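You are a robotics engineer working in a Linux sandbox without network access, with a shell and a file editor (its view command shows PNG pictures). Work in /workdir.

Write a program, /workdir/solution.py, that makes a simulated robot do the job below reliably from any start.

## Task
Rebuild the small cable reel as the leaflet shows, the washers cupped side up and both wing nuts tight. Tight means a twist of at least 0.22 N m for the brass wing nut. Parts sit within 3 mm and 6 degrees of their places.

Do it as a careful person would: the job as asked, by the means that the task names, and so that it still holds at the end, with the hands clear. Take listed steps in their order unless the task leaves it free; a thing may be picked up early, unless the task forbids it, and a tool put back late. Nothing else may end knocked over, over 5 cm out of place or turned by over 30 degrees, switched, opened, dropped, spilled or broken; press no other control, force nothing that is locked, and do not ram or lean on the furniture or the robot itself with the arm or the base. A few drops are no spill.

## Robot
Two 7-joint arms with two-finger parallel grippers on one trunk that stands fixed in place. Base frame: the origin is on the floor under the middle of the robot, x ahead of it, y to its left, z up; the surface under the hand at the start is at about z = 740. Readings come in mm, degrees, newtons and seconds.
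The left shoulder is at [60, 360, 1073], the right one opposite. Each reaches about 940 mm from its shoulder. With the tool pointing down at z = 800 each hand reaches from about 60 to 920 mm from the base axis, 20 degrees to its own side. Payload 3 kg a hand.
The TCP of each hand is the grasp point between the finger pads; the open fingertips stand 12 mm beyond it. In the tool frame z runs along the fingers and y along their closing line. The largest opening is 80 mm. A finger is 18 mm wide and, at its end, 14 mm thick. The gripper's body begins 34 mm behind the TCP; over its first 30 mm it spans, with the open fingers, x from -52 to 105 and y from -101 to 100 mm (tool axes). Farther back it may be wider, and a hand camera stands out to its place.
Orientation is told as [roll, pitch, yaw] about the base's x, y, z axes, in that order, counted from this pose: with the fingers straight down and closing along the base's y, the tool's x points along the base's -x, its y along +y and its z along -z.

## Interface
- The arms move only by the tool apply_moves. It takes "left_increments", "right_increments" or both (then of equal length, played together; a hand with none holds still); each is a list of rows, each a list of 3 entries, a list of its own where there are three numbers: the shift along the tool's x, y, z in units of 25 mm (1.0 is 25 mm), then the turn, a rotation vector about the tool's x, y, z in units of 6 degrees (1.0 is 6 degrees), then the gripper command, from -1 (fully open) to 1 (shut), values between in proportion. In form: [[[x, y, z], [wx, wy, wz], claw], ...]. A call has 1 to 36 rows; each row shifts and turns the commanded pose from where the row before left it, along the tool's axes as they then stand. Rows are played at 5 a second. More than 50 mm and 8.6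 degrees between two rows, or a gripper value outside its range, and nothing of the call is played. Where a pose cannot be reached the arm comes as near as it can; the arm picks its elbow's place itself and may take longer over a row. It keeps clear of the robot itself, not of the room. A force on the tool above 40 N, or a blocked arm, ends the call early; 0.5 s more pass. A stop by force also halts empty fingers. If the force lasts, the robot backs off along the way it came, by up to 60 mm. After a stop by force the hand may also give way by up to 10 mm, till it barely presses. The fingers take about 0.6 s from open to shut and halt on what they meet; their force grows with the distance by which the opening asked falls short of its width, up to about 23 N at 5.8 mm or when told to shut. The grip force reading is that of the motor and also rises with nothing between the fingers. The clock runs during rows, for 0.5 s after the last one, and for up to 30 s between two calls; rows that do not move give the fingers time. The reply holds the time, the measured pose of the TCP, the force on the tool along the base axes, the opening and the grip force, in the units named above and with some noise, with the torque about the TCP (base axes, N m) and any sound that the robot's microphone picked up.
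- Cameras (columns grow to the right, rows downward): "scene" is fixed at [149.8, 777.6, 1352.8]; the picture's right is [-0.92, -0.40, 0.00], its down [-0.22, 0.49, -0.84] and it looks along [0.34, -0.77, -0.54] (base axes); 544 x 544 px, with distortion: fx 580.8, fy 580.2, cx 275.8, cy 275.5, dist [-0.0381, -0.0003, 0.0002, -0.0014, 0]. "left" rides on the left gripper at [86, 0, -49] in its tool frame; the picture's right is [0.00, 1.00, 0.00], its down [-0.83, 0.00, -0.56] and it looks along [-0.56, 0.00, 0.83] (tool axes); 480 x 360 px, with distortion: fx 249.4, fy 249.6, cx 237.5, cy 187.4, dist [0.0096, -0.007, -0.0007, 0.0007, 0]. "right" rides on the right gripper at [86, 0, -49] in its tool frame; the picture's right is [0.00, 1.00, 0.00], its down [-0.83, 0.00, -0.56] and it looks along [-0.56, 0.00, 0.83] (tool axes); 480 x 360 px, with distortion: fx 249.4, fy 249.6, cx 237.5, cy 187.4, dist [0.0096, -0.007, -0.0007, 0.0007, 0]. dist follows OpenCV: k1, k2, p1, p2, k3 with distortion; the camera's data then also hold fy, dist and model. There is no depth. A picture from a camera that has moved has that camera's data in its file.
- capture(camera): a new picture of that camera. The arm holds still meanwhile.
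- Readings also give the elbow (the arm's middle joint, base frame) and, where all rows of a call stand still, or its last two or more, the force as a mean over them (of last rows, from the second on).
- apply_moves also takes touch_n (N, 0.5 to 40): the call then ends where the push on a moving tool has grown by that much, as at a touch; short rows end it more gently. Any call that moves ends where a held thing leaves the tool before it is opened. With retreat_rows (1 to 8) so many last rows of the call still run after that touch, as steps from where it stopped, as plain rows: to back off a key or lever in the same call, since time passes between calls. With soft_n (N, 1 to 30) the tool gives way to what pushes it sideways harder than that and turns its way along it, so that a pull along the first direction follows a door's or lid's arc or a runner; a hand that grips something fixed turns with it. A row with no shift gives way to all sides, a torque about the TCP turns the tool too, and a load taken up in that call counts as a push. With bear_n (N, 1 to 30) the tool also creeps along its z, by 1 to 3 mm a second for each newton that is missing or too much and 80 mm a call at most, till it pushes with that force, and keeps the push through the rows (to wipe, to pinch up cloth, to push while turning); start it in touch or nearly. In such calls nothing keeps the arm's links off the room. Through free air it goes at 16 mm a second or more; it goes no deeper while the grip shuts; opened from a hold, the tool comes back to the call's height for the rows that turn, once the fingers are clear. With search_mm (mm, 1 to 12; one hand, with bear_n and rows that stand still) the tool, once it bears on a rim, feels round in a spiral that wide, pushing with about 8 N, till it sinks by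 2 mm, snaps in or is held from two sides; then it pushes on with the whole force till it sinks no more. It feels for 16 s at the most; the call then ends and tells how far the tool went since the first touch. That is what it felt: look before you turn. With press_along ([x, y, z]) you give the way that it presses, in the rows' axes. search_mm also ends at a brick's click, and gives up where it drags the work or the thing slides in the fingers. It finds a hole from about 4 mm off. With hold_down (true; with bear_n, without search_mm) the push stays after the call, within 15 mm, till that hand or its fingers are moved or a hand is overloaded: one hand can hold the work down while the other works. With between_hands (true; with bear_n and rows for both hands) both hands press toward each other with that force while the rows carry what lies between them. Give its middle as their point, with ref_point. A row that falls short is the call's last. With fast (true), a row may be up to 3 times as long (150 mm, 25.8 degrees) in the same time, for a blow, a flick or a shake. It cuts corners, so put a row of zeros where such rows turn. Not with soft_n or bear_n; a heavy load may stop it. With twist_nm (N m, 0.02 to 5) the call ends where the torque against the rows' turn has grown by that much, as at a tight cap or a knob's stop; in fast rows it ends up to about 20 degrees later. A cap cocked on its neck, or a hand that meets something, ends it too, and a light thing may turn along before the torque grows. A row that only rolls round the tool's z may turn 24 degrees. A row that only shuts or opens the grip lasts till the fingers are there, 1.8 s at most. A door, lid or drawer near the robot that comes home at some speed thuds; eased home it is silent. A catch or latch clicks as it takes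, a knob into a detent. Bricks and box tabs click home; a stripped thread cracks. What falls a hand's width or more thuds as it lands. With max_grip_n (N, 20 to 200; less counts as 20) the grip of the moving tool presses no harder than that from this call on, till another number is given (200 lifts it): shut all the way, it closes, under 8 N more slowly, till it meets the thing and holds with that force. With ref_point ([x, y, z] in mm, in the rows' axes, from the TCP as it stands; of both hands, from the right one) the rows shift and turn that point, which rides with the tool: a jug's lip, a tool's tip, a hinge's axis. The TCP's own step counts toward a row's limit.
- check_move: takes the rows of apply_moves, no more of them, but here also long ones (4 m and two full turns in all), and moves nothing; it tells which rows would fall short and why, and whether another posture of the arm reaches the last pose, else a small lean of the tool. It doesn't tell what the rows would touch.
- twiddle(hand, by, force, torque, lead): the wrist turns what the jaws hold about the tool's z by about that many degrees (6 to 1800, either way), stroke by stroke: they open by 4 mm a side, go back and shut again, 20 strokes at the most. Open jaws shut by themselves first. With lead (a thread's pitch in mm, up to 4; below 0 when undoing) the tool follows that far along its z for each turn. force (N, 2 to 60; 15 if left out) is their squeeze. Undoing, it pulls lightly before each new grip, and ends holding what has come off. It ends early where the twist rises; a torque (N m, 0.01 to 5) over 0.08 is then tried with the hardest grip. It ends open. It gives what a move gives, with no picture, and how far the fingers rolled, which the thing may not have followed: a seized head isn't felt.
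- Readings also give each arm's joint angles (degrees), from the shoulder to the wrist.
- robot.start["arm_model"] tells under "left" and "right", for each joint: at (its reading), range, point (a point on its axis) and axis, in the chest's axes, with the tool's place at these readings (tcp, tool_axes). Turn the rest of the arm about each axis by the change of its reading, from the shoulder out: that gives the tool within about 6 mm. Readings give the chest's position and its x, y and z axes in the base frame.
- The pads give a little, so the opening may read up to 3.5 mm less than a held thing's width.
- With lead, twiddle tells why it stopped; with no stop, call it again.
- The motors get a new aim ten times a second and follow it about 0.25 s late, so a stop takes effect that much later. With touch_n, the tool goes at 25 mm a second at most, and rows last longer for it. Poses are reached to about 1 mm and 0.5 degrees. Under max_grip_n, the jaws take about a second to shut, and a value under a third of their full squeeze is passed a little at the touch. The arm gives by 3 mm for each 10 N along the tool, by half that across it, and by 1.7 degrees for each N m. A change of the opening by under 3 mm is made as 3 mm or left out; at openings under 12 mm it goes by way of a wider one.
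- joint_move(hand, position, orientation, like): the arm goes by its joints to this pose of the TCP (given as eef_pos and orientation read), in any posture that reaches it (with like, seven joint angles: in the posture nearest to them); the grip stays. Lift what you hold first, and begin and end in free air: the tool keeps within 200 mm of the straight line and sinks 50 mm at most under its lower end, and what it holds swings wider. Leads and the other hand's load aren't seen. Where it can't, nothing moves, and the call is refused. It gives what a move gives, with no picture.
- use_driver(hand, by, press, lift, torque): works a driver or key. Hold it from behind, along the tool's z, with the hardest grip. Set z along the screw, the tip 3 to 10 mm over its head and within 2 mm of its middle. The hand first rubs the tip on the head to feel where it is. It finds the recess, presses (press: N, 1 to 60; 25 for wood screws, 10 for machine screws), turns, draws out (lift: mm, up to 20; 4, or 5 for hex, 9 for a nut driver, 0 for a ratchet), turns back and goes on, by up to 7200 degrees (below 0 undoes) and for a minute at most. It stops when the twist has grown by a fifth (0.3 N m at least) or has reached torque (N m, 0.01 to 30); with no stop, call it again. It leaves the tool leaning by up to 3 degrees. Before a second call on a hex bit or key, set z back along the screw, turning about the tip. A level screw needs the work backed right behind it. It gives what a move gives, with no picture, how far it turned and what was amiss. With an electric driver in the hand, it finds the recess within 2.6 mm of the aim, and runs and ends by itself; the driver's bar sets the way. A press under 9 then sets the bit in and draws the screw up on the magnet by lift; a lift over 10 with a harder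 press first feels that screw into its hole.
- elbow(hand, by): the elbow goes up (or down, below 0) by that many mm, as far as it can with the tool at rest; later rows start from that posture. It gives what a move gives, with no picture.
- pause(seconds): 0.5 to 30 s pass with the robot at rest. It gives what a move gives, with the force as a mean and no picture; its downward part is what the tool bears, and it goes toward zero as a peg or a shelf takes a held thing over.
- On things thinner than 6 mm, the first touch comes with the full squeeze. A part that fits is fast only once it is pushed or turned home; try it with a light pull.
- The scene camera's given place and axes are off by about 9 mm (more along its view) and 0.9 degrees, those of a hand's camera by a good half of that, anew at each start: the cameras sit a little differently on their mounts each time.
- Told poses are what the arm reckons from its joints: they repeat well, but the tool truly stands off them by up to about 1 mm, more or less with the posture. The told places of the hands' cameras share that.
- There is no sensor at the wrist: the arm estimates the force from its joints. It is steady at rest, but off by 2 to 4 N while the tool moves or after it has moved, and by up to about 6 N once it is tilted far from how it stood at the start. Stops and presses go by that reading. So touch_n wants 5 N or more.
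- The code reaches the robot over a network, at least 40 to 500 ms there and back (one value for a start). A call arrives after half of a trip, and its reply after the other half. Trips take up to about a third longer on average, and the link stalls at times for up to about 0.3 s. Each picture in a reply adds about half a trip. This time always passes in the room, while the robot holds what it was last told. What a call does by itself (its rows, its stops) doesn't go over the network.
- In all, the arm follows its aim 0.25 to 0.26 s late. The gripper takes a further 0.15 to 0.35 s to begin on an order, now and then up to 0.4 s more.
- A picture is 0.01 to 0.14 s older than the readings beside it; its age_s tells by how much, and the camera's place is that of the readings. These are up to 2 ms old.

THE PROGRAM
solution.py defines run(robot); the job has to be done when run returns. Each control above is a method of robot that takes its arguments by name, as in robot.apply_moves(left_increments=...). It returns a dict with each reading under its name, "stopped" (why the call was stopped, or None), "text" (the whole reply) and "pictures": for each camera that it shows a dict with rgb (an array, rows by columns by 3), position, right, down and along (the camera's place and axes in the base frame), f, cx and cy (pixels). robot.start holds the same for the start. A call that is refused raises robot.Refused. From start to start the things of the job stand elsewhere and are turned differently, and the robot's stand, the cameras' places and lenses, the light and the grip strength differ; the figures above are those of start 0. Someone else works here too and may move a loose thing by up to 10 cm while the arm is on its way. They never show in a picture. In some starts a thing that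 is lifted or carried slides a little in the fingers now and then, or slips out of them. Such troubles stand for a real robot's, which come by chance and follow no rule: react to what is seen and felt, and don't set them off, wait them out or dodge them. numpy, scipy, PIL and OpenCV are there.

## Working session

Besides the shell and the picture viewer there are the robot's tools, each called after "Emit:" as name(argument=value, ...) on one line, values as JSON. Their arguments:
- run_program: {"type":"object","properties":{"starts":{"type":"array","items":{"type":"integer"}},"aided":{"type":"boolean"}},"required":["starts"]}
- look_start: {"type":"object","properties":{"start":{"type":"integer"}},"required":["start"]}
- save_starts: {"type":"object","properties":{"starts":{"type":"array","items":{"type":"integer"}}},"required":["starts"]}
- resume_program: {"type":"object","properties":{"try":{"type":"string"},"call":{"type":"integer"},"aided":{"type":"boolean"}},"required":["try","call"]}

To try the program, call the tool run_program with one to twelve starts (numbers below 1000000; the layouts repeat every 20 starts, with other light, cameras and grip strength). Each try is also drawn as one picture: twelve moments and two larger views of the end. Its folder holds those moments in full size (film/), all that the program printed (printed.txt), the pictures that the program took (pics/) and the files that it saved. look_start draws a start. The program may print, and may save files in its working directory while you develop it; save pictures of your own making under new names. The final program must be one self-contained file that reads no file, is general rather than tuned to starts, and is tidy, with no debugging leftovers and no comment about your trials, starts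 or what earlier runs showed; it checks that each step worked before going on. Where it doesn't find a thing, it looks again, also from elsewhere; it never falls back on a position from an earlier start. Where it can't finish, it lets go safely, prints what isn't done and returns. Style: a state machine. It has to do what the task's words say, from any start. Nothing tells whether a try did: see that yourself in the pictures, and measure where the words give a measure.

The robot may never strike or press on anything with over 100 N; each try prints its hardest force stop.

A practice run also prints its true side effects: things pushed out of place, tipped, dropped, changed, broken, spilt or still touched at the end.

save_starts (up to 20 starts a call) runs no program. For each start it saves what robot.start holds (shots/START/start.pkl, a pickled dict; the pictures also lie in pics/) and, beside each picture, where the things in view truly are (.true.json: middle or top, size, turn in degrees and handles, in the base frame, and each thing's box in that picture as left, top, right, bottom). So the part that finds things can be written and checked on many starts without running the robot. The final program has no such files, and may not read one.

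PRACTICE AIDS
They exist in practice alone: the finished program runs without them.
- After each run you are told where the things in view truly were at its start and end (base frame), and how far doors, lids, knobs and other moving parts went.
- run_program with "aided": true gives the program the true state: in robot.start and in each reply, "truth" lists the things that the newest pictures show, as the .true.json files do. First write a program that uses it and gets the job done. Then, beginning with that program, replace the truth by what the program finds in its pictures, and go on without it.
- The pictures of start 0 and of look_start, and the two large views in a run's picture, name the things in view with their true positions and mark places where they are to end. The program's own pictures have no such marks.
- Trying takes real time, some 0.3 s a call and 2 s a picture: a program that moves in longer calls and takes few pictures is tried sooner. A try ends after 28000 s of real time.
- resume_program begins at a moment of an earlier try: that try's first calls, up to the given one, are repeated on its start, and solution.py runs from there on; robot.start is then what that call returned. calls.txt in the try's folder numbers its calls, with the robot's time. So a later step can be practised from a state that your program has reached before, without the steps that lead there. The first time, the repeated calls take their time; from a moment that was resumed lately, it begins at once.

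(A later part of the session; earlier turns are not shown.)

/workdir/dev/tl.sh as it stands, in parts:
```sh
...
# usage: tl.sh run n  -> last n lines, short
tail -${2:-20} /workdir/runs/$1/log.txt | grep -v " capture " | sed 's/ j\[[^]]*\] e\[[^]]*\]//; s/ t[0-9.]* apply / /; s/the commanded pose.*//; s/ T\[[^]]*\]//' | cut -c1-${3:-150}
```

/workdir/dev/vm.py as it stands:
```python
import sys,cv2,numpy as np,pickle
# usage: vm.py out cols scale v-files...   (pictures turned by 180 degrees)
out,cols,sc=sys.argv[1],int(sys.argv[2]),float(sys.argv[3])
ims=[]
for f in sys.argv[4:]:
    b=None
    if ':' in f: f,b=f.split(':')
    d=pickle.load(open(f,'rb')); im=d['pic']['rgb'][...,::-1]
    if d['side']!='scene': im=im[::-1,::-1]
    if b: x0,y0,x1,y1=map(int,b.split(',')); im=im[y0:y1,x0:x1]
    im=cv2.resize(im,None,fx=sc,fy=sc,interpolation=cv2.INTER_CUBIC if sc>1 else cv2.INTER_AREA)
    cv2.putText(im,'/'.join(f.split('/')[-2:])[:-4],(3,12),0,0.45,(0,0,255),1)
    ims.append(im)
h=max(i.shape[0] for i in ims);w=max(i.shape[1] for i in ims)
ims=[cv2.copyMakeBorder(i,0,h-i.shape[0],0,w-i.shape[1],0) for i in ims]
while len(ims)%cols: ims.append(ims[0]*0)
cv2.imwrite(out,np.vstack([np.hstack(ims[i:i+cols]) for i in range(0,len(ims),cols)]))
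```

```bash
            pair.carry(pair.led(seat(tips - 7).shifted(offset)), step=2)
            dbg("  lag", pair.flange.pos - seat(tips - 7).pos, [hand.read("ft_force") for hand in pair.hands])
            if pair.flange.pos[2] < seat(tips - 4.5).pos[2]:
                break
            pair.go(pair.aim.raised(10), step=4)
        else:
            raise Trouble("the flange does not go over the bolts")
        pair.carry(pair.led(seat(14)), step=4)
        pair.carry(pair.led(seat(-2)), step=2)
        dbg("  lag", pair.flange.pos - seat(0).pos, [hand.read("ft_force") for hand in pair.hands])
        self.let_go_of_top()
        seen = [self.sight_top(hand.look(), seat(0), (3, 3, 3, 2, 2, 2)) for hand in pair.hands]
        if np.mean([top.pos[2] for top in seen]) > self.reel.pos[2] + 2.0:
            raise Trouble("the flange is not down on the staves")
        self.top_on = True
        self.rest(self.left)
        return "find_washer"

    def let_go_of_top(self):
        pair, self.pair = self.pair, None
        pair.carry(pair.aim.raised(2), spread=12, step=3)
        pair.go(pair.aim.at(TOP_TRAVEL + 30), step=20)

    def check_top(self):
        pair = self.pair
        if pair and pair.squeeze > 2.0:
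            pair.go(pair.aim.at(TOP_TRAVEL), self.top.at(TOP_TRAVEL), self.top.raised(12))
            pair.carry(pair.led(self.top.raised(-2)), step=2)
        if pair:
            self.let_go_of_top()
        for hand in (self.left, self.right):
            self.rest(hand)
        view = self.right.look_at(self.reel.pos, 280, self.right.bearing(self.reel.pos), 15)
        top = find_flange(view, self.reel.raised(5), 200.0)
        if top is None:
            top, view = self.locate_top()
            view = self.right.look_at(top.pos, 240, self.right.bearing(top.pos), 15)
            top = fit(Flange(), [view], top, (6, 6, 6, 0, 0, 4))[0]
        self.top = along_holes([view], top)
        dbg("  top located", self.top.pos - self.reel.pos, self.top.yaw)
        if norm(self.top.pos[:2] - self.base.pos[:2]) > FLANGE_RADIUS:
            self.rest(self.right)
            return "check_staves"
        if self.top.pos[2] > self.reel.pos[2] + 2.0:
            return "take_top"
        self.top_on = True
        return "find_washer"
E
cat > src/g_washers.py <<'E'

    # ------------------------------------------------------------ washers

    def searching(self):
        """Views of the flange board, which is found anew, and then of the other places where a small part may lie."""
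        hand = self.right
        middle = self.tray.out((-30, 0, 0)) if self.tray else at_height(self.stand.pos, BOARD_FACE) - (70, 0, 0)
        for distance in (330, 440):
            view = hand.look_at(middle, distance, hand.bearing(middle), 15, CLEAR_HEIGHT + 10)
            tray = find_board(view, middle, 260.0)
            if tray:
                stands = [(view.sample(view.brassiness, disc(side.out((STAND_PLACE, 0, 35)), 25)).mean(), side) for side in (tray, tray.turned(180))]
                self.tray = max(stands, key=lambda stand: stand[0])[1]
                break
        if self.tray is None:
            raise Trouble("the flange board is not to be seen")
        yield view
        for shift, yaw in (((0, -90, 0), 0), ((0, -90, 0), 70), ((140, -130, 0), 0), ((-90, -130, 0), 0), ((0, 110, 0), 40), ((60, -420, 0), 0)):
            target = self.base.pos + shift
            yield hand.look_at(target, 360, hand.bearing(target) + yaw, 10, CLEAR_HEIGHT + 10)

    def is_on_bolt(self, point, numbers):
        return any(norm(point - self.bolt_tip(k) + 6 * UP) < 20.0 for k in numbers)

    def check_small_parts(self):
        self.back_off(self.right)
        view = self.locate_reel(self.right)
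        if self.held:
            return self.errand
        self.nuts_on = [k for k in (0, 1) if is_brass(view, self.bolt_tip(k))]
        self.washers_on = [k for k in (0, 1) if k in self.nuts_on or self.has_washer(view, k)]
        dbg("  on", self.washers_on, self.nuts_on)
        return self.next_small_part()

    def next_small_part(self):
        if len(self.washers_on) < 2:
            return "find_washer"
        if set(self.nuts_on) - set(self.nuts_tight):
            return "run_down"
        return "find_nut" if len(self.nuts_on) < 2 else "tighten"

    def has_washer(self, view, number):
        place = Pose(self.bolt_tip(number) - 12 * UP)
        washer, share = fit(Washer(), [view], place, (2, 2, 2, 4, 4, 0), (5, 3, 2, 1.5), bolt_blocks(self.base))
        dbg("  washer placed", washer.pos - place.pos, washer.tilt, share)
        return share > 0.55 and norm(washer.pos - place.pos) < 4.0

    def find_washer(self):
        for view in self.searching():
            levels = (BOARD_FACE + 8, self.stand_top[2] + 5, self.reel.pos[2] + 5)
            washers = [washer for z in levels for washer in find_washers(view, view.on_level(view.centre, z), 220.0)]
            washers = [washer for washer in washers if not self.is_on_bolt(washer.pos, self.washers_on)]
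            dbg("  washers", [w.pos for w in washers])
            if washers:
                washers.sort(key=lambda washer: norm(washer.pos - self.base.pos))
                self.place, self.beside = washers[-1].pos, [disc(washer.pos, WASHER_RADIUS) for washer in washers[:-1]]
                return "take_washer"
        raise Trouble("no washer is to be seen")

    def washer_grip(self, washer):
        relief, width, easy = self.relief(*self.beside), 2 * WASHER_RADIUS, self.right.easy_yaw(washer.pos)
        grips = []
        for yaw in range(-135, 136, 15):
            tool = Pose(washer.pos + 4.0 * UP, tool_axes((0, 0, easy + yaw)))
            rise = max(0.0, -relief.room(tool, width, width + 10))
            grips.append((self.right.strain(tool) + 0.05 * abs(yaw) + 10.0 * rise, tool.raised(rise), rise))
        cost, tool, rise = min(grips, key=lambda grip: grip[0])
        dbg("  washer grip", cost, rise, tool.yaw)
        if rise > 8.0:
            raise Trouble("there is no room to take the washer")
        return tool, rise > 0

    def take_washer(self):
        hand = self.right
        tool, _ = self.washer_grip(Pose(self.place))
        hand.set_gap(2 * WASHER_RADIUS + 10)
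        hand.travel(tool.raised(40), CLEAR_HEIGHT)
        washer, share = fit(Washer(), [hand.look()], Pose(self.place), (5, 5, 5, 2, 2, 0), (12, 6, 3, 2, 1.5))
        dbg("  washer seen", washer.pos, washer.tilt, share)
        if share < 0.55:
            raise Trouble("the washer is not where it was")
        tool, grounded = self.washer_grip(washer)
        hand.go(tool.at(hand.pos[2]))
        hand.steer(tool.raised(14))
        hand.feel(tool.raised(-2.0 * grounded), 2.0, 5.0)
        self.grip(hand, washer, 2 * WASHER_RADIUS, "set_washer")
        hand.go(hand.aim.raised(25), step=10)
        return "set_washer"

    def sight_held_washer(self, view):
        washer, share = fit(Washer(), [view], view.tool @ self.held, (2, 2, 2, 4, 4, 0), (5, 3, 2, 1.5))
        held = view.tool.inverse() @ washer
        dbg("  held washer", held.pos, held.axes[:, 2], share)
        if share > 0.5:
            self.held = held

    def sight_reel(self, view, blocks=()):
        blocks = [*blocks, *bolt_blocks(self.base), *[block(Pose(self.bolt_tip(k)), (-18, -18, -17), (18, 18, -11)) for k in self.washers_on]]
        seen, share = fit(Flange(), [view], self.reel, (6, 6, 1, 0, 0, 4), (14, 8, 4, 2, 1.5), blocks)
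        dbg("  reel seen", seen.pos - self.reel.pos, wrap(seen.yaw - self.reel.yaw), share)
        if share < 0.55:
            raise Trouble("the reel is not where it was")
        self.base = seen.raised(-REEL_HEIGHT)

    def over_bolt(self, number, rise, yaw):
        """The tool pose that holds the thing level, its origin that far above the bolt's tip."""
        axes = tool_axes((0, 0, yaw))
        up = axes @ self.held.axes[:, 2]
        axes = spin(np.degrees(np.cross(up, UP))) @ axes
        return Pose(self.bolt_tip(number) + rise * UP - axes @ self.held.pos, axes)

    def set_washer(self):
        hand, number = self.right, min({0, 1} - set(self.washers_on))
        self.sight_held_washer(hand.look())
        yaw = hand.bearing(self.base.pos) + 15
        hand.travel(self.over_bolt(number, 40, yaw), CLEAR_HEIGHT)
        view = hand.look()
        self.sight_held_washer(view)
        self.sight_reel(view, [block(view.tool @ self.held, (-19, -19, -5), (19, 19, 1))])
        hand.steer(self.over_bolt(number, 16, yaw))
        self.slip_over(hand, lambda rise: self.over_bolt(number, rise, yaw), 7.0, -7.0)
        self.release(hand)
        hand.go(hand.aim.raised(45), step=15)
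        if not self.has_washer(hand.look(), number):
            raise Trouble("the washer does not lie round its bolt")
        self.washers_on.append(number)
        return self.next_small_part()
E
cat > src/h_nuts.py <<'E'

    # ------------------------------------------------------------ wing nuts

    def find_nut(self):
        for view in self.searching():
            relief = self.relief()
            places = [relief.hit(view, pixel, 8.0) for pixel, _ in brass_patches(view, 40)]
            places = [p for p in places if not self.is_on_bolt(p, self.nuts_on) and p[0] < self.base.pos[0] + 260.0]
            dbg("  nuts", places)
            if places:
                places.sort(key=lambda p: norm(p - self.stand_top))
                self.place, self.beside = places[0], [disc(p + 14 * UP, NUT_SPAN / 2) for p in places[1:]]
                return "take_nut"
        raise Trouble("no wing nut is to be seen")

    def nut_grips(self, nut):
        """Ways to take the nut from above: cost, tool pose, width, how far the fingers reach past it, and the next state."""
        hand, relief = self.right, self.relief(*self.beside)
        tips = ((-NUT_SPAN / 2, 0, WING_TIP_HEIGHT), (NUT_SPAN / 2, 0, WING_TIP_HEIGHT))
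        ways = [(tips, offset, roll, 2 * abs(offset) + 10 * (1 - roll)) for offset in (0, -4, 4) for roll in (1.0, 0.5, 0.0)]
        if nut.tilt > 30:
            ways += [(((0, 0, 0), (0, 0, 15.5)), 0, 0.0, 25)]
            ways += [(((side * 20.3, 0, 14.2), (side * 12.0, 0, 20.4)), 0, 0.0, 20) for side in (-1, 1)]
        for (ends, offset, roll, bother), flip in itertools.product(ways, (90, -90)):
            a, b = nut.out(ends)
            axes = tool_axes((0, 0, heading(b - a) + flip))
            along = (b - a) @ axes
            axes = axes @ turn(roll=np.clip(roll * math.degrees(math.atan(along[2] / along[1])), -35, 35))
            width, askew = np.abs((b - a) @ axes)[1:]
            deepest = Pose((a + b) / 2, axes) @ Pose((offset, 0, askew / 2 + 10.0 - FINGERTIP))
            depth = next((d for d in np.arange(10.0, 2.4, -0.5) if relief.room(deepest.backed(10.0 - d), width, width + 9) >= 0), None)
            if depth is None:
                continue
            bore = nut.axes[:, 2] @ axes
            errand = "lay_nut"
            if ends is tips and -20 < math.degrees(math.atan2(bore[0], -bore[2])) < 103:
                errand = "set_nut" if nut.tilt < 12 else "stand_nut"
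            tool = deepest.backed(10.0 - depth)
            cost = bother + 60 * (errand == "lay_nut") + 2 * askew - 6 * min(depth, 6.0) + hand.strain(tool)
            yield cost, tool, width, depth, errand

    def take_nut(self):
        hand, place = self.right, self.place
        height = max(place[2] + 70, hand.pos[2] if norm((hand.pos - place)[:2]) > 60 else 0)
        nut = find_nut([self.close_view(place, yaw) for yaw in (-45, 45)], place)
        cost, tool, width, depth, errand = min(self.nut_grips(nut), key=lambda grip: grip[0], default=[None] * 5)
        if tool is None:
            raise Trouble("there is no room to take the wing nut")
        dbg("  nut grip", cost, tool.pos, 180 - tool.tilt, width, depth, errand)
        hand.set_gap(width + 9)
        self.go_over(hand, tool.backed(32))
        seen, misfit = fit_nut([Silhouette(hand.look(), nut.out(NUT_MIDDLE), 10.0)], nut, (1, 1, 1, 2, 2, 2))
        dbg("  nut seen", seen.pos - nut.pos, misfit)
        if misfit > 0.25:
            raise Trouble("the wing nut is not where it was")
        tool = tool.shifted(at_height(seen.out(NUT_MIDDLE) - nut.out(NUT_MIDDLE), 0))
        hand.steer(tool.backed(18))
        hand.steer(tool.backed(depth + 3))
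        hand.feel(tool.backed(-1.0 if depth < 5 else 0.7), 2.0, 5.0)
        dbg("  down", hand.true_pos - tool.pos)
        self.grip(hand, seen, width, errand)
        hand.go(hand.aim.backed(10), hand.aim.backed(10).raised(15), step=10)
        return errand

    def go_over(self, hand, tool):
        """Goes to the pose at a height at which the hand clears what is on the way."""
        relief, start, end = self.relief(), hand.angles, hand.angles_for(tool)
        height = max(hand.pos[2], tool.pos[2])
        way = [Pose(at_height(hand.pos + part * (tool.pos - hand.pos), height), tool_axes(start + part * (end - start))) for part in np.linspace(0, 1, 25)]
        hand.travel(tool, height + max(0.0, 30.0 - min(relief.room(pose, hand.gap, 40.0) for pose in way)))

    def close_view(self, place, yaw):
        hand, relief = self.right, self.relief()
        tool = hand.viewpoint(place, 150, hand.easy_yaw(place) + yaw, 30)
        while relief.room(tool, hand.gap) < 10.0:
            tool = tool.shifted(-10.0 * tool.axes @ CAMERA_AXIS)
        self.go_over(hand, tool)
        return hand.look()

    def sight_held_nut(self, view):
        guess = view.tool @ self.held
        nut, misfit = fit_nut([Silhouette(view, guess.out(NUT_MIDDLE), 15.0)], guess, (2, 2, 2, 8, 8, 8) if guess.tilt > 12 else (1, 1, 1, 1, 1, 1))
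        self.held = view.tool.inverse() @ nut
        dbg("  held nut", self.held.pos, self.held.axes[:, 2], self.held.axes[:, 0], misfit)

    def put_on_stand(self, tool):
        hand, relief = self.right, self.relief()
        tool = tool.raised(-min(relief.above((tool @ self.held).out(np.vstack(NUT_PARTS))), relief.room(tool, hand.gap)))
        self.go_over(hand, Pose(tool.pos + 50 * UP, tool_axes((0, 0, hand.angles_for(tool)[2]))))
        hand.go(tool.raised(50), tool.raised(8), step=25)
        hand.steer(tool.raised(5))
        hand.feel(tool.raised(-2), 1.5, 5.0)
        dbg("  down", hand.true_pos - tool.pos)
        self.place = (hand.tool @ self.held).out(NUT_MIDDLE)
        self.release(hand, 12.0)
        hand.go(hand.aim.raised(55), step=15)
        return "take_nut"

    def lay_nut(self):
        """Lays the nut on the stand with its lower wing over the edge, where the fingers get at the tips of both wings."""
        hand, relief = self.right, self.relief()
        self.sight_held_nut(hand.look())
        bore = TOOL_DOWN @ self.held.axes[:, 2]
        axes = spin(np.cross(bore, UP) / norm(np.cross(bore, UP)) * np.clip(-math.degrees(math.asin(bore[2])), -30, 30)) @ TOOL_DOWN
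        plans = []
        for yaw in range(0, 360, 10):
            tool = Pose((0, 0, 0), turn(yaw=yaw) @ axes)
            nut = tool @ self.held
            wing = -np.sign(nut.axes[2, 0]) * nut.axes[:, 0]
            tool = tool.shifted(self.stand_top + (STAND_RADIUS - 12.5) * toward(heading(wing)) + 8 * UP - nut.out((0, 0, 14)))
            regrip = Pose(tool.pos, tool_axes((0, 0, heading(nut.axes[:, 2]) + 180)))
            plans.append((hand.strain(tool) + 2 * hand.strain(regrip) + sum(max(0.0, -5.0 - relief.room(pose, 50.0)) for pose in (tool, regrip)), tool))
        return self.put_on_stand(min(plans, key=lambda plan: plan[0])[1])

    def stand_nut(self):
        hand = self.right
        self.sight_held_nut(hand.look())
        bore = self.held.axes[:, 2]
        axes = tool_axes((0, min(76.0, math.degrees(math.atan2(bore[0], -bore[2]))), hand.bearing(self.stand_top) + 160))
        return self.put_on_stand(Pose(self.stand_top + 10 * UP - axes @ self.held.out(NUT_MIDDLE), axes))

    def set_nut(self):
        hand, number = self.right, min({0, 1} - set(self.nuts_on))
        yaw = hand.easy_yaw(self.base.pos) + 15
        self.held = Pose(self.held.pos, [[0, 1, 0], [1, 0, 0], [0, 0, -1]])
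        self.sight_held_nut(hand.look())
        hand.travel(self.over_bolt(number, 28, yaw), CLEAR_HEIGHT + 10)
        view = hand.look()
        self.sight_held_nut(view)
        self.sight_reel(view, [block(view.tool @ self.held, (-20, -9, -1), (20, 9, 22))])
        hand.steer(self.over_bolt(number, 12, yaw))
        self.slip_over(hand, lambda rise: self.over_bolt(number, rise, yaw), 3.0, -4.0)
        hand.feel(self.over_bolt(number, -9, yaw), 1.0, 5.0)
        dbg("  nut off", (hand.tool @ self.held).pos - self.bolt_tip(number))
        self.release(hand, 14.0)
        self.nuts_on.append(number)
        return "run_down"

    def sight_nut_on_bolt(self, number):
        """Where the nut is on its bolt, and which way its wings point."""
        hand, tip = self.right, self.bolt_tip(number)
        hand.set_gap(NUT_SPAN + 14)
        views = [self.close_view(tip, yaw) for yaw in (-40, 50)]
        self.sight_reel(views[1])
        tip = self.bolt_tip(number)
        silhouettes = [Silhouette(view, tip, 20.0) for view in views]
        guess = min((Pose(tip - 11 * UP, yaw=yaw) for yaw in range(0, 180, 15)), key=lambda nut: nut_misfit(silhouettes, nut))
        nut, misfit = fit_nut(silhouettes, guess, (1, 1, 5, 1, 1, 20))
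        dbg("  nut on bolt", nut.pos - tip, nut.tilt, nut.yaw, misfit)
        if misfit > 0.3 or norm((nut.pos - tip)[:2]) > 3.0:
            raise Trouble("the wing nut is not on its bolt")
        return Pose(at_height((tip + nut.pos) / 2, nut.pos[2]), yaw=nut.yaw)

    def clamp_nut(self, hand, foot, yaw):
        """Takes the nut by its barrel, so that the fingers' edges drive the wings, and bears down on it."""
        tool = Pose(foot + (FINGERTIP + 6.0) * UP, tool_axes((0, 0, yaw)))
        hand.go(tool)
        hand.steer(tool)
        hand.open_to(0)
        if abs(hand.gap - 14.5) > 3:
            raise Trouble("the fingers are not on the nut's barrel")
        self.bear_down(hand)

    def bear_down(self, hand):
        """Presses the reel on the table, so that it does not turn with the nut."""
        for _ in range(2):
            hand.play(hand.rows_to(at_height(hand.pos, hand.true_pos[2] - PRESS_DEPTH), count=2) + hand.still(2))
            if hand.read("ft_force")[2] > LEAST_PRESS + 3.0:
                return

    def let_go_of_nut(self, hand):
        hand.play(hand.rows_to(at_height(hand.pos, hand.true_pos[2])) + hand.still(1))
        hand.open_to(NUT_SPAN + 14)

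    def reel_swing(self, hand):
        """By how much the reel has turned since it was last sighted, as far as the hand at a nut can see."""
        view = hand.look()
        seen, share = fit(Flange(), [view], self.reel, (2, 2, 0.5, 0, 0, 6), (14, 8, 4, 2, 1.5), [block(self.reel, (-55, -21, 0), (55, 21, 24))])
        dbg("  swing", wrap(seen.yaw - self.reel.yaw), share)
        return wrap(seen.yaw - self.reel.yaw) if share > 0.5 else 0.0

    def twist_home(self, hand, end, idle):
        """Turns the nut on in short steps, no farther than to the end; True once it takes a firm twist."""
        twists, swing = [0.0, 0.0], self.reel_swing(hand)
        while hand.angles[2] > end + 1 and len(twists) < 12:
            hand.play(hand.rows_to(angles=hand.angles - (0, 0, min(5, hand.angles[2] - end)), count=2) + hand.still(2))
            twists.append(hand.read("torque")[2] - idle)
            dbg("  twist", twists[-1], hand.read("ft_force"))
            reel_slips = self.reel_swing(hand) < swing - 2.5 and hand.read("ft_force")[2] > LEAST_PRESS
            if sorted(twists[-3:])[-2] >= FIRM_TWIST or (reel_slips and max(twists[-3:]) >= FIRM_TWIST - 0.1):
                return True
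        return False

    def screw(self, number, strokes):
        """Turns the nut, half a turn at a time, till it is tight."""
        hand = self.right
        nut = self.sight_nut_on_bolt(number)
        seat = self.base.pos[2] + NUT_SEAT
        foot = at_height(nut.pos, max(nut.pos[2], seat))
        start = hand.easy_yaw(foot) + 70 + wrap(nut.yaw + 5 - hand.easy_yaw(foot) - 70, 180)
        self.go_over(hand, Pose(foot + 50 * UP, tool_axes((0, 0, start))))
        for stroke in range(strokes):
            self.clamp_nut(hand, foot, start)
            self.idle_twists.append(hand.read("torque")[2])
            tight, end = False, max(start - 180, hand.easy_yaw(foot) - 150)
            while not tight and hand.angles[2] > end + 1:
                pace = 15 if foot[2] > seat + 3.0 else 6
                if not hand.play(hand.rows_to(angles=(0, 0, end), count=math.ceil((hand.angles[2] - end) / pace)) + hand.still(2), twist_nm=0.35):
                    self.bear_down(hand)
                    tight = self.twist_home(hand, end, np.mean(self.idle_twists))
            dbg("  stroke", stroke, hand.true_pos, hand.read("ft_force"), hand.read("torque")[2], hand.gap)
            self.let_go_of_nut(hand)
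            if tight:
                hand.go(hand.aim.raised(45))
                return
            start, foot = end + 180, at_height(foot, max(foot[2] - PITCH / 2, seat))
        raise Trouble("the nut does not come down")

    def run_down(self):
        number = min(set(self.nuts_on) - set(self.nuts_tight))
        self.screw(number, 20)
        self.locate_reel(self.right)
        if self.sight_nut_on_bolt(number).pos[2] > self.base.pos[2] + NUT_SEAT + 2.5:
            raise Trouble("the nut binds above its washer")
        self.nuts_tight.append(number)
        return self.next_small_part()

    def tighten(self):
        """Tries the first nut again, since the second one has drawn the reel together."""
        self.screw(self.nuts_tight[0], 4)
        return "finish"

    def finish(self):
        self.rest(self.right)
        return None
E
python3 - <<'E'
def sub(path, a, b, n=1):
    s=open(path).read(); assert s.count(a)>=1, (path,a); open(path,'w').write(s.replace(a,b) if n==0 else s.replace(a,b,n))
A='/workdir/src/a_motion.py'; C='/workdir/src/c_parts.py'; D='/workdir/src/d_job.py'
sub(A,'FINGERTIP = 12.0','FINGERTIP, FINGER_WIDTH = 12.0, 18.0')
sub(A,'''    def look_at(self, target, distance, yaw, slant, height=None):
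        """Takes a picture of the target from that far, slanting that much from straight down."""
        axes = tool_axes((0.0, CAMERA_SLANT - slant, yaw))
        pose = self.drawn_in(Pose(target - axes @ (distance * CAMERA_AXIS + CAMERA_PLACE), axes))
''','''    def viewpoint(self, target, distance, yaw, slant):
        """The pose from which the camera sees the target from that far, slanting that much from straight down."""
        axes = tool_axes((0.0, CAMERA_SLANT - slant, yaw))
        return self.drawn_in(Pose(target - axes @ (distance * CAMERA_AXIS + CAMERA_PLACE), axes))

    def look_at(self, target, distance, yaw, slant, height=None):
        pose = self.viewpoint(target, distance, yaw, slant)
''')
sub(A,'''        way = [self.aim.at(height)] if self.pos[2] < height - 5 else []
''','''        way = [self.drawn_in(self.aim.at(height))] if self.pos[2] < height - 5 else []
''') if False else None
sub(A,'''    def __init__(self, hands, grips, flange, spread):
        self.hands, self.grips = hands, grips
''','''    def __init__(self, hands, grips, flange, spread, half_turn):
        self.hands, self.grips, self.half_turn = hands, grips, half_turn
''')
s=open(A).read()+'''
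    def go(self, *flanges, **options):
        if not self.carry(*flanges, **options):
            raise Trouble(f"the hands did not get through: {self.link.stopped}")
'''
open(A,'w').write(s)
s=open(C).read()
i=s.index('def find_flange'); j=s.index('def along_bolts'); k=s.index('def along_holes')
s=s[:i]+'''def find_flange(view, near, half, slots=range(6)):
    """A flange whose face lies at the height of the pose near; of its six like yaws, the nearest to that pose's."""
    cell = 4.0
    values, valid, points = view.plan(view.greyness, near.pos, half, cell)
    radius = np.hypot(*cell_grid(125.0, cell))
    score = match(values, valid, (radius > 70) & (radius < 95), (radius > 107) & (radius < 125))
    best, best_share = None, 0.55
    for i, j in peaks(score, 4, 15):
        guesses = [Pose(points[i, j] + (x, y, 0), yaw=near.yaw + yaw) for x in (-6, 0, 6) for y in (-6, 0, 6) for yaw in range(-30, 30, 3)]
        guess = max(guesses, key=lambda pose: slot_contrast(view, pose))
        pose, share = fit(Flange(slots), [view], guess, (15, 15, 3, 0, 0, 10), (10, 7, 4, 2, 1.5))
        if share > best_share and abs(pose.pos[2] - near.pos[2]) < 18:
            best, best_share = pose, share
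    return best


def bolt_contrast(views, flange):
    """How plainly the views show two bolts that stand on the flange's x axis."""
    total = []
    for view, k in itertools.product(views, (0, 1)):
        shank = bolt_pose(flange, k).out(np.outer(np.linspace(3, BOLT_LENGTH - 5, 30), UP))
        side = np.cross(UP, shank[0] - view.camera.pos)
        side *= 7.0 / max(norm(side), 1e-6)
        left, middle, right = (np.stack([view.sample(view.log[..., c], shank + s * side) for c in range(3)], 1) for s in (-1, 0, 1))
        total.append(np.median(np.minimum(np.abs(middle - left).max(1), np.abs(middle - right).max(1))))
    return np.mean(total)


def along_bolts(views, flange):
    """The flange's pose, turned by whole slots so that x runs through its two bolts."""
    return max((flange.turned(yaw) for yaw in (0, 60, -60)), key=lambda pose: bolt_contrast(views, pose))


'''+s[k:]
s=s.replace('return min((flange @ Pose((0, 0, 0), yaw=yaw) for yaw in (0, 60, -60)), key=light)','return min((flange.turned(yaw) for yaw in (0, 60, -60)), key=light)')
s=s.replace('''class Silhouette:''','''def is_brass(view, point):
    return any(norm(middle - view.project(point)) < 15.0 for middle, _ in brass_patches(view, 40))


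class Silhouette:''')
s=s.replace('''    def room(self, tool''','''    def hit(self, view, pixel, height):
        """Where the pixel's ray first comes that near to what lies under it."""
        points = view.camera.pos + np.arange(60.0, 900.0)[:, None] * view.ray(pixel)
        return points[np.argmax(np.r_[self.above(points[:-1, None]) < height, True])]

    def room(self, tool''')
open(C,'w').write(s)
sub(D,'if top and not has_bolts(view, top):','if top and top.pos[1] < (self.base.pos[1] if self.base else 0.0) - 120.0:')
sub(D,'''        self.width = 0.0
''','''        self.width, self.place, self.beside, self.idle_twists = 0.0, None, [], []
''')
E
cat > src/i_run.py <<'E'


AFTER_TROUBLE = {
    "find_top": ("find_top",),
    "find_base": ("find_base",),
    "check_staves": ("check_staves", "find_rack", "take_stave", "set_stave", "find_stave", "fetch_stave", "rack_stave", "lay_stave"),
    "check_top": ("check_top", "take_top", "set_top"),
    "check_small_parts": ("check_small_parts", "find_washer", "take_washer", "set_washer", "flip_washer", "find_nut", "take_nut",
                          "lay_nut", "stand_nut", "set_nut", "run_down", "tighten", "finish"),
}
E
cat > dev/main.py <<'E'
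def run(robot):
    job, state = _make(robot, SAVED)
    state, troubles = START_AT or state or "find_top", 0
    while state and state != STOP_AT:
        _note(job, state)
        try:
            state = getattr(job, state)()
        except Trouble as t:
            dbg('TROUBLE', state, t); print('TROUBLE', state, _n[0], str(t)[:90])
            troubles += 1
            if troubles > MAX_TROUBLES: job.left.look(); job.right.look(); return
            state = next(check for check, states in AFTER_TROUBLE.items() if state in states)
    _note(job, state); print('END', state)
    if state is None: job.right.look_at(job.reel.pos, 200, 0, 40); job.rest(job.right)
START_AT = None
MAX_TROUBLES = 4
E
dev/build.sh && python3 -m pyflakes solution.py 2>/dev/null | head
```

```text
built
```

Emit:
run_program(starts=[0,5], aided=true)

```text
start 0: the program ran to its end; ended at 920 s after 412 calls; force stops 0; side effects: none; picture: runs/026_start0/film.png
truly, at the start (base frame, mm): bolted reel flange middle [456.0, 15.0, 803.0], turned 45.0 degrees; reel stave middle [390.0, 363.0, 801.0], turned 5.0 degrees; reel stave middle [395.0, 295.0, 801.0], turned 5.0 degrees; reel stave middle [401.0, 227.0, 801.0], turned 5.0 degrees; reel stave middle [509.0, 373.0, 801.0], turned 5.0 degrees; reel stave middle [515.0, 305.0, 801.0], turned 5.0 degrees; reel stave middle [521.0, 238.0, 801.0], turned 5.0 degrees; loose reel flange middle [477.0, -260.0, 790.0], turned -90.0 degrees; cupped washer middle [320.0, -178.0, 761.0], turned -90.0 degrees; cupped washer middle [320.0, -230.0, 761.0], turned -90.0 degrees; brass wing nut middle [370.0, -338.0, 757.0], turned 139.0 degrees; brass wing nut middle [320.0, -340.0, 762.0], turned 0.0 degrees;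 flange board middle [432.0, -260.0, 762.0], turned -90.0 degrees; stave board middle [455.0, 300.0, 750.0], turned -85.0 degrees; leaflet middle [741.0, 78.0, 873.0], turned -93.0 degrees
truly, at the end (base frame, mm): bolted reel flange middle [455.0, 18.0, 803.0], turned 42.0 degrees; reel stave middle [467.0, -39.0, 797.0], turned -78.0 degrees; reel stave middle [400.0, 36.0, 797.0], turned -18.0 degrees; reel stave middle [498.0, 56.0, 797.0], turned -138.0 degrees; reel stave middle [510.0, 0.0, 797.0], turned 162.0 degrees; reel stave middle [412.0, -21.0, 797.0], turned 42.0 degrees; reel stave middle [443.0, 75.0, 797.0], turned -78.0 degrees; loose reel flange middle [455.0, 18.0, 843.0], turned -138.0 degrees; cupped washer middle [430.0, -5.0, 851.0], turned -110.0 degrees; cupped washer middle [481.0, 40.0, 851.0], turned 134.0 degrees; brass wing nut middle [481.0, 40.0, 861.0], turned 107.0 degrees; brass wing nut middle [320.0, -340.0, 762.0], turned 0.0 degrees; leaflet middle [741.0, 78.0, 873.0], turned -93.0 degrees; stave board middle [455.0, 300.0, 750.0], turned -85.0 degrees; flange board middle [432.0, -260.0, 762.0], turned -90.0 degrees
TROUBLE run_down 253 the wing nut is not on its bolt
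TROUBLE run_down 383 the wing nut is not on its bolt
TROUBLE run_down 392 the wing nut is not on its bolt
TROUBLE run_down 401 the wing nut is not on its bolt
TROUBLE run_down 410 the wing nut is not on its bolt

start 5: the program ran to its end; ended at 588 s after 352 calls; force stops 1, the hardest at 40 N; side effects: rl nut1 is still touched; picture: runs/026_start5/film.png
truly, at the start (base frame, mm): bolted reel flange middle [429.0, -28.0, 803.0], turned -24.0 degrees; reel stave middle [415.0, 357.0, 801.0], turned -7.0 degrees; reel stave middle [407.0, 289.0, 801.0], turned -7.0 degrees; reel stave middle [399.0, 221.0, 801.0], turned -7.0 degrees; reel stave middle [534.0, 343.0, 801.0], turned -7.0 degrees; reel stave middle [526.0, 275.0, 801.0], turned -7.0 degrees; reel stave middle [519.0, 208.0, 801.0], turned -7.0 degrees; loose reel flange middle [481.0, -335.0, 790.0], turned -104.0 degrees; cupped washer middle [348.0, -218.0, 761.0], turned -104.0 degrees; cupped washer middle [336.0, -269.0, 761.0], turned -104.0 degrees; brass wing nut middle [369.0, -395.0, 757.0], turned -129.0 degrees; brass wing nut middle [360.0, -326.0, 757.0], turned -180.0 degrees; leaflet middle [745.0, -95.0, 873.0], turned -93.0 degrees; stave board middle [467.0, 282.0, 750.0], turned -97.0 degrees; flange board middle [438.0, -324.0, 762.0], turned -104.0 degrees
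truly, at the end (base frame, mm): bolted reel flange middle [429.0, -27.0, 803.0], turned -24.0 degrees; reel stave middle [382.0, -60.0, 797.0], turned 35.0 degrees; reel stave middle [424.0, 32.0, 797.0], turned -84.0 degrees; reel stave middle [482.0, -51.0, 797.0], turned 155.0 degrees; reel stave middle [435.0, -84.0, 797.0], turned -84.0 degrees; reel stave middle [376.0, -2.0, 797.0], turned -24.0 degrees; reel stave middle [477.0, 7.0, 797.0], turned -144.0 degrees; loose reel flange middle [429.0, -26.0, 843.0], turned -25.0 degrees; cupped washer middle [398.0, -12.0, 851.0], turned -117.0 degrees; cupped washer middle [460.0, -40.0, 851.0], turned -110.0 degrees; brass wing nut middle [478.0, -11.0, 856.0], turned 111.0 degrees; brass wing nut middle [452.0, -330.0, 791.0], turned -90.0 degrees; flange board middle [440.0, -323.0, 762.0], turned -104.0 degrees; stave board middle [467.0, 282.0, 750.0], turned -97.0 degrees; leaflet middle [745.0, -95.0, 873.0], turned -93.0 degrees
TROUBLE lay_nut 234 the wing nut is not where it was
TROUBLE lay_nut 239 the wing nut is not where it was
TROUBLE take_nut 286 the wing nut is not where it was
TROUBLE take_nut 333 the wing nut is not where it was
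TROUBLE take_nut 350 the fingers are 17 mm apart, not 13 mm
```

```bash
cd /workdir && grep -vE "^   #|NEW" runs/026_start0/log.txt | sed -n '/STATE find_nut/,$p' | cut -c1-130 | grep -v "stroke [1-9] " | head -70
```

```text
STATE find_nut after call 186
  board [ 431.9  -259.57  749.  ] 0.16 0.59
  nuts [array([ 319.64, -337.5 ,  771.25]), array([ 366.95, -336.99,  756.68])]
STATE take_nut after call 188
  nut found [ 367.55 -337.02  755.65] 86.53 138.12 -0.33 0.038569413
  nut grip 49.53 [ 383.64 -341.66  762.27] 0.0 10.08 10.0 lay_nut
  nut seen [ 1.01  0.17 -1.08] 0.02520101
  down [-0.25 -0.62  0.63]
STATE lay_nut after call 199
  held nut [22.52  1.62  8.86] [-0.82  0.57 -0.02] [0.54 0.78 0.3 ] 0.047563475
  down [-0.46  0.26 -2.14]
STATE take_nut after call 206
  nut found [ 503.39 -279.28  790.28] 89.85 -44.52 -0.42 0.025591249
  nut grip -35.81 [ 499.78 -284.15  792.12] 24.61 38.6 10.0 stand_nut
  nut seen [-0.29  0.33 -0.24] 0.017899191
  down [0.99 0.04 0.58]
STATE stand_nut after call 217
  held nut [-17.25  -0.57   2.88] [ 1.   -0.01 -0.  ] [-0.01 -1.   -0.06] 0.07361781
  down [-0.09 -0.15 -2.49]
STATE take_nut after call 224
  nut found [ 469.31 -260.79  793.41] 1.07 85.55 -0.02 0.03590996
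  nut grip -34.74 [ 469.33 -260.64  801.41] 1.07 38.6 10.0 set_nut
  nut seen [-0.15  0.   -0.73] 0.026675215
  down [0.2  0.35 0.09]
STATE set_nut after call 235
  held nut [-0.43 -0.61 19.56] [ 0.01 -0.01 -1.  ] [-0.    1.   -0.01] 0.033236712
  held nut [-1.55 -0.71 20.05] [ 0.01 -0.01 -1.  ] [-0.01  1.   -0.01] 0.044441707
  reel seen [0.13 0.2  0.11] -0.14 0.92
      >> stopped in row 5 (right hand): the force on the tool changed by as much as was asked; the commanded pose now lies on the 
  off [-0.31 -0.08  2.76]
      >> stopped in row 5 (right hand): the force on the tool changed by as much as was asked; the commanded pose now lies on the 
  off [ 0.99 -0.28  2.56]
  off [0.09 1.12 0.86]
      >> stopped in row 6 (right hand): the force on the tool changed by as much as was asked; the commanded pose now lies on the 
  nut off [ 0.38  0.27 -8.65]
STATE run_down after call 249
  reel seen [-0.38 -0.82  0.38] -0.21 0.92
  nut on bolt [ 0.19  0.88 -9.24] 2.55 14.36 0.31955284
TROUBLE run_down the wing nut is not on its bolt
STATE check_small_parts after call 253
  reel located (array([-0.58, -0.54,  0.29]), -0.054677474479944976)
  washer placed [ 0.25 -0.39  0.49] 0.27 0.94
  on [0, 1] [0]
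STATE run_down after call 258
  reel seen [ 0.94  0.58 -0.06] 0.07 0.93
  nut on bolt [ 0.22  0.81 -9.19] 2.45 14.42 0.2925548
  stroke 0 [479.1  40.6 870.3] [-3.  -1.1 10.1] -0.1 15.2
  stroke 10 [480.8  41.1 866.3] [ 2.5  0.4 17.8] 0.08 14.4
  stroke 11 [479.   40.6 866. ] [-7.6 -1.  19.3] 0.14 14.4
      >> stopped in row 17 (right hand): the torque grew by the amount asked; the commanded pose is now the measured one
  swing -1.52 0.59
  twist 0.23 [-3.   0.  19.9]
  swing -2.28 0.74
  twist 0.32 [-5.7 -1.5 19.9]
  swing -2.34 0.75
  twist 0.33 [-4.  -0.6 19.5]
  swing -2.32 0.77
  twist 0.37 [-4.  -1.6 20. ]
  swing -1.44 0.51
  twist 0.4 [-3.3 -2.5 19.8]
  swing -1.77 0.63
  twist 0.4 [-3.  -2.4 20.1]
  swing -2.98 0.83
  stroke 12 [480.9  41.  867.5] [-3.  -2.4 20.1] 0.41 15.2
  reel located (array([-1.14,  2.3 ,  0.2 ]), -3.762094960730167)
  reel seen [ 0.42  0.5  -0.21] 0.01 0.89
  nut on bolt [  0.91  -0.59 -16.3 ] 0.48 107.05 0.51787835
TROUBLE run_down the wing nut is not on its bolt
STATE check_small_parts after call 383
  reel located (array([-0.7 , -0.38,  0.1 ]), -0.0259180187297261)
```

```bash
cd /workdir && grep -vE "^   #" runs/026_start5/log.txt | sed -n '/STATE find_nut/,$p' | grep -v "board\|reel loc\|stops so far" | cut -c1-130 | head -90
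```

```text
STATE find_nut after call 202
  nuts [array([ 358.35, -326.99,  756.16]), array([ 375.46, -394.13,  756.72])]
STATE take_nut after call 204
  nut found [ 371.44 -394.05  756.33] 88.63 -129.61 0.33 0.04581623
  nut grip 49.96 [ 356.14 -401.1   762.54] 0.0 10.03 10.0 lay_nut
  nut seen [ 0.02 -0.31 -0.56] 0.02449784
  down [-0.09  0.46  0.66]
STATE lay_nut after call 215
   NEW 216 brass wing nut [ 371. -393.  781.] -128.0 89
  held nut [-32.    -2.01   9.03] [0.33 0.91 0.27] [ 0.86 -0.17 -0.49] 1.920541
  down [ 0.2  -0.02 -1.39]
STATE take_nut after call 222
   NEW 224 brass wing nut [ 466. -326.  792.] -5.0 90
  nut found [ 466.35 -325.67  792.2 ] 92.44 -5.03 0.32 0.017188694
  nut grip 51.29 [ 481.07 -334.28  797.56] 0.0 9.95 10.0 lay_nut
  nut seen [ 0.79 -0.07 -1.45] 0.026986059
  down [-0.3   0.24  0.54]
STATE lay_nut after call 233
   NEW 234 brass wing nut [ 473. -335.  797.] 62.0 43
TROUBLE lay_nut the wing nut is not where it was
STATE check_small_parts after call 234
STATE lay_nut after call 238
TROUBLE lay_nut the wing nut is not where it was
STATE check_small_parts after call 239
      >> heard: thud
  washer placed [-0.8  -0.11  1.47] 2.28 0.88
  washer placed [-0.94 -0.61  0.83] 1.24 0.88
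  on [0, 1] []
STATE find_nut after call 244
  nuts [array([ 358.06, -326.87,  756.42])]
STATE take_nut after call 246
  nut found [ 358.33 -326.33  755.53] 87.62 -179.8 -0.33 0.02778713
  nut grip 48.94 [ 373.45 -318.98  761.91] 0.0 10.06 10.0 lay_nut
  nut seen [ 0.55  0.82 -1.26] 0.035169408
  down [ 0.03 -0.24  1.19]
STATE lay_nut after call 257
   NEW 258 brass wing nut [ 357. -327.  782.] 180.0 90
  held nut [23.48  1.59  9.01] [-0.79  0.61 -0.02] [0.58 0.76 0.29] 0.048081815
  down [ 0.38  0.5  -1.76]
STATE take_nut after call 264
   NEW 266 brass wing nut [ 506. -356.  791.] -52.0 90
  nut found [ 506.85 -356.25  790.97] 90.49 -51.25 -0.42 0.01965234
  nut grip -35.88 [ 502.69 -360.65  792.73] 25.15 38.6 10.0 stand_nut
  nut seen [ 0.18  0.83 -0.61] 0.018977182
  down [-0.04 -0.32  1.27]
STATE stand_nut after call 275
  held nut [-18.    -0.28   3.43] [ 1.    0.02 -0.01] [ 0.02 -1.   -0.05] 0.09005913
  down [ 0.11  0.31 -1.99]
STATE take_nut after call 282
   NEW 284 brass wing nut [ 459. -321.  791.] 48.0 122
TROUBLE take_nut the wing nut is not where it was
STATE check_small_parts after call 286
  washer placed [-0.78 -0.04  1.45] 2.2 0.85
  washer placed [-1.01 -0.61  1.27] 1.15 0.92
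  on [0, 1] []
STATE find_nut after call 291
  nuts [array([ 458.4 , -321.82,  791.76])]
STATE take_nut after call 293
  nut found [ 459.8  -321.58  790.05] 121.47 -131.97 -0.0 0.0153455995
  nut grip 46.74 [ 455.98 -318.17  796.42] 0.23 38.6 2.5 lay_nut
  nut seen [ 0.03 -0.09  0.06] 0.1644637
  down [ 0.21  0.05 -0.12]
STATE lay_nut after call 304
  held nut [13.96 -0.37 -1.55] [-0.85  0.03  0.53] [ 0.03  1.   -0.01] 0.3146029
      >> stopped in row 5 (right hand): the force on the tool changed by as much as was asked; the commanded pose now lies on the 
  down [ 0.3  -0.07  0.21]
STATE take_nut after call 311
   NEW 313 brass wing nut [ 479. -301.  791.] 102.0 90
  nut found [ 480.14 -301.56  790.57] 90.4 -79.28 0.41 0.01835535
  nut grip -35.15 [ 474.1  -301.88  792.35] 24.5 38.6 10.0 stand_nut
  nut seen [-0.04 -0.11  0.14] 0.012333159
  down [ 1.21 -0.24 -0.05]
STATE stand_nut after call 322
  held nut [-16.82   0.04   3.1 ] [ 1.   -0.02 -0.01] [-0.02 -1.    0.04] 0.09558485
  down [-0.13 -0.3  -2.09]
STATE take_nut after call 329
   NEW 331 brass wing nut [ 453. -331.  791.] -88.0 122
TROUBLE take_nut the wing nut is not where it was
STATE check_small_parts after call 333
  washer placed [-0.87 -0.05  1.35] 1.95 0.81
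  washer placed [-0.8  -0.58  0.62] 0.92 0.88
  on [0, 1] []
STATE find_nut after call 338
  nuts [array([ 452.77, -331.21,  791.82])]
STATE take_nut after call 340
  nut found [ 453.89 -330.92  789.95] 122.05 -88.45 0.02 0.019143572
  nut grip 84.31 [ 455.8  -330.84  796.04] 0.0 13.14 3.0 lay_nut
  nut seen [ 0.17  0.41 -0.25] 0.016178815
      >> stopped in row 4 (right hand): the force on the tool passed its limit at 40 N (the readings are from after the stop); the
  down [0.39 0.88 0.46]
```

```bash
cd /workdir && grep -E "^   #(23[1-9]|27[6-9]|28[0-2]) " runs/026_start5/log.txt | grep -v capture | sed 's/ j\[[^]]*\] e\[[^]]*\]//; s/ t[0-9.]* apply / /; s/ T\[[^]]*\]//' | cut -c1-130; python3 dev/vm.py m.png 4 1.2 runs/026_start5/v216.pkl:120,0,360,200 runs/026_start5/v234.pkl:120,0,360,200 runs/026_start5/v276.pkl:120,0,360,200 runs/026_start5/v284.pkl:120,80,360,280 runs/026_start0/v381.pkl:120,80,360,280 runs/026_start0/v383.pkl:120,80,360,280 runs/026_start0/v253.pkl:120,80,360,280; python3 dev/vm.py m2.png 1 1.0 runs/026_start0/v188.pkl
```

```text
   #231 r n7 p[481.3,-334.1,798.1] o[-0.1,0.0,123.1] F[-0.6,0.2,1.4] g18.7/0.2 {'touch_n': 5.0}
   #232 r n1 p[481.5,-334.1,798.2] o[-0.1,0.0,123.1] F[-0.5,0.4,1.4] g9.4/32.3 
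   #233 r n6 p[481.1,-334.2,823.0] o[-0.1,0.0,123.1] F[-1.8,1.3,0.7] g9.0/32.9 
   #235 r n3 p[481.1,-334.2,823.0] o[-0.1,0.0,123.1] F[-1.8,1.3,0.6] g9.0/32.8 
   #236 r n13 p[480.4,-335.0,981.1] o[-0.1,0.0,123.1] F[-1.2,0.8,0.6] g9.0/32.8 
   #237 r n13 p[450.0,-6.2,1046.1] o[0.2,30.3,42.5] F[-1.2,-0.4,1.1] g2.7/32.8 
   #277 r n23 p[480.7,-334.1,878.6] o[0.1,0.3,163.2] F[-1.1,0.0,1.1] g37.8/32.4 
   #278 r n14 p[480.8,-334.5,836.7] o[0.2,76.0,163.5] F[-1.0,9.6,3.1] g37.8/32.5 
   #279 r n3 p[480.6,-334.4,832.9] o[0.2,76.1,164.0] F[-2.0,10.0,3.5] g37.8/32.9 
   #280 r n5 p[481.0,-334.0,826.3] o[0.0,76.1,163.3] F[-1.2,8.7,3.6] g37.8/33.0 {'touch_n': 5.0}
   #281 r n1 p[481.0,-333.9,826.3] o[0.0,76.1,163.3] F[-1.1,8.8,3.8] g50.6/0.1 
   #282 r n6 p[480.8,-334.4,881.2] o[0.0,76.0,163.3] F[-0.3,10.1,2.1] g50.6/0.1 
```

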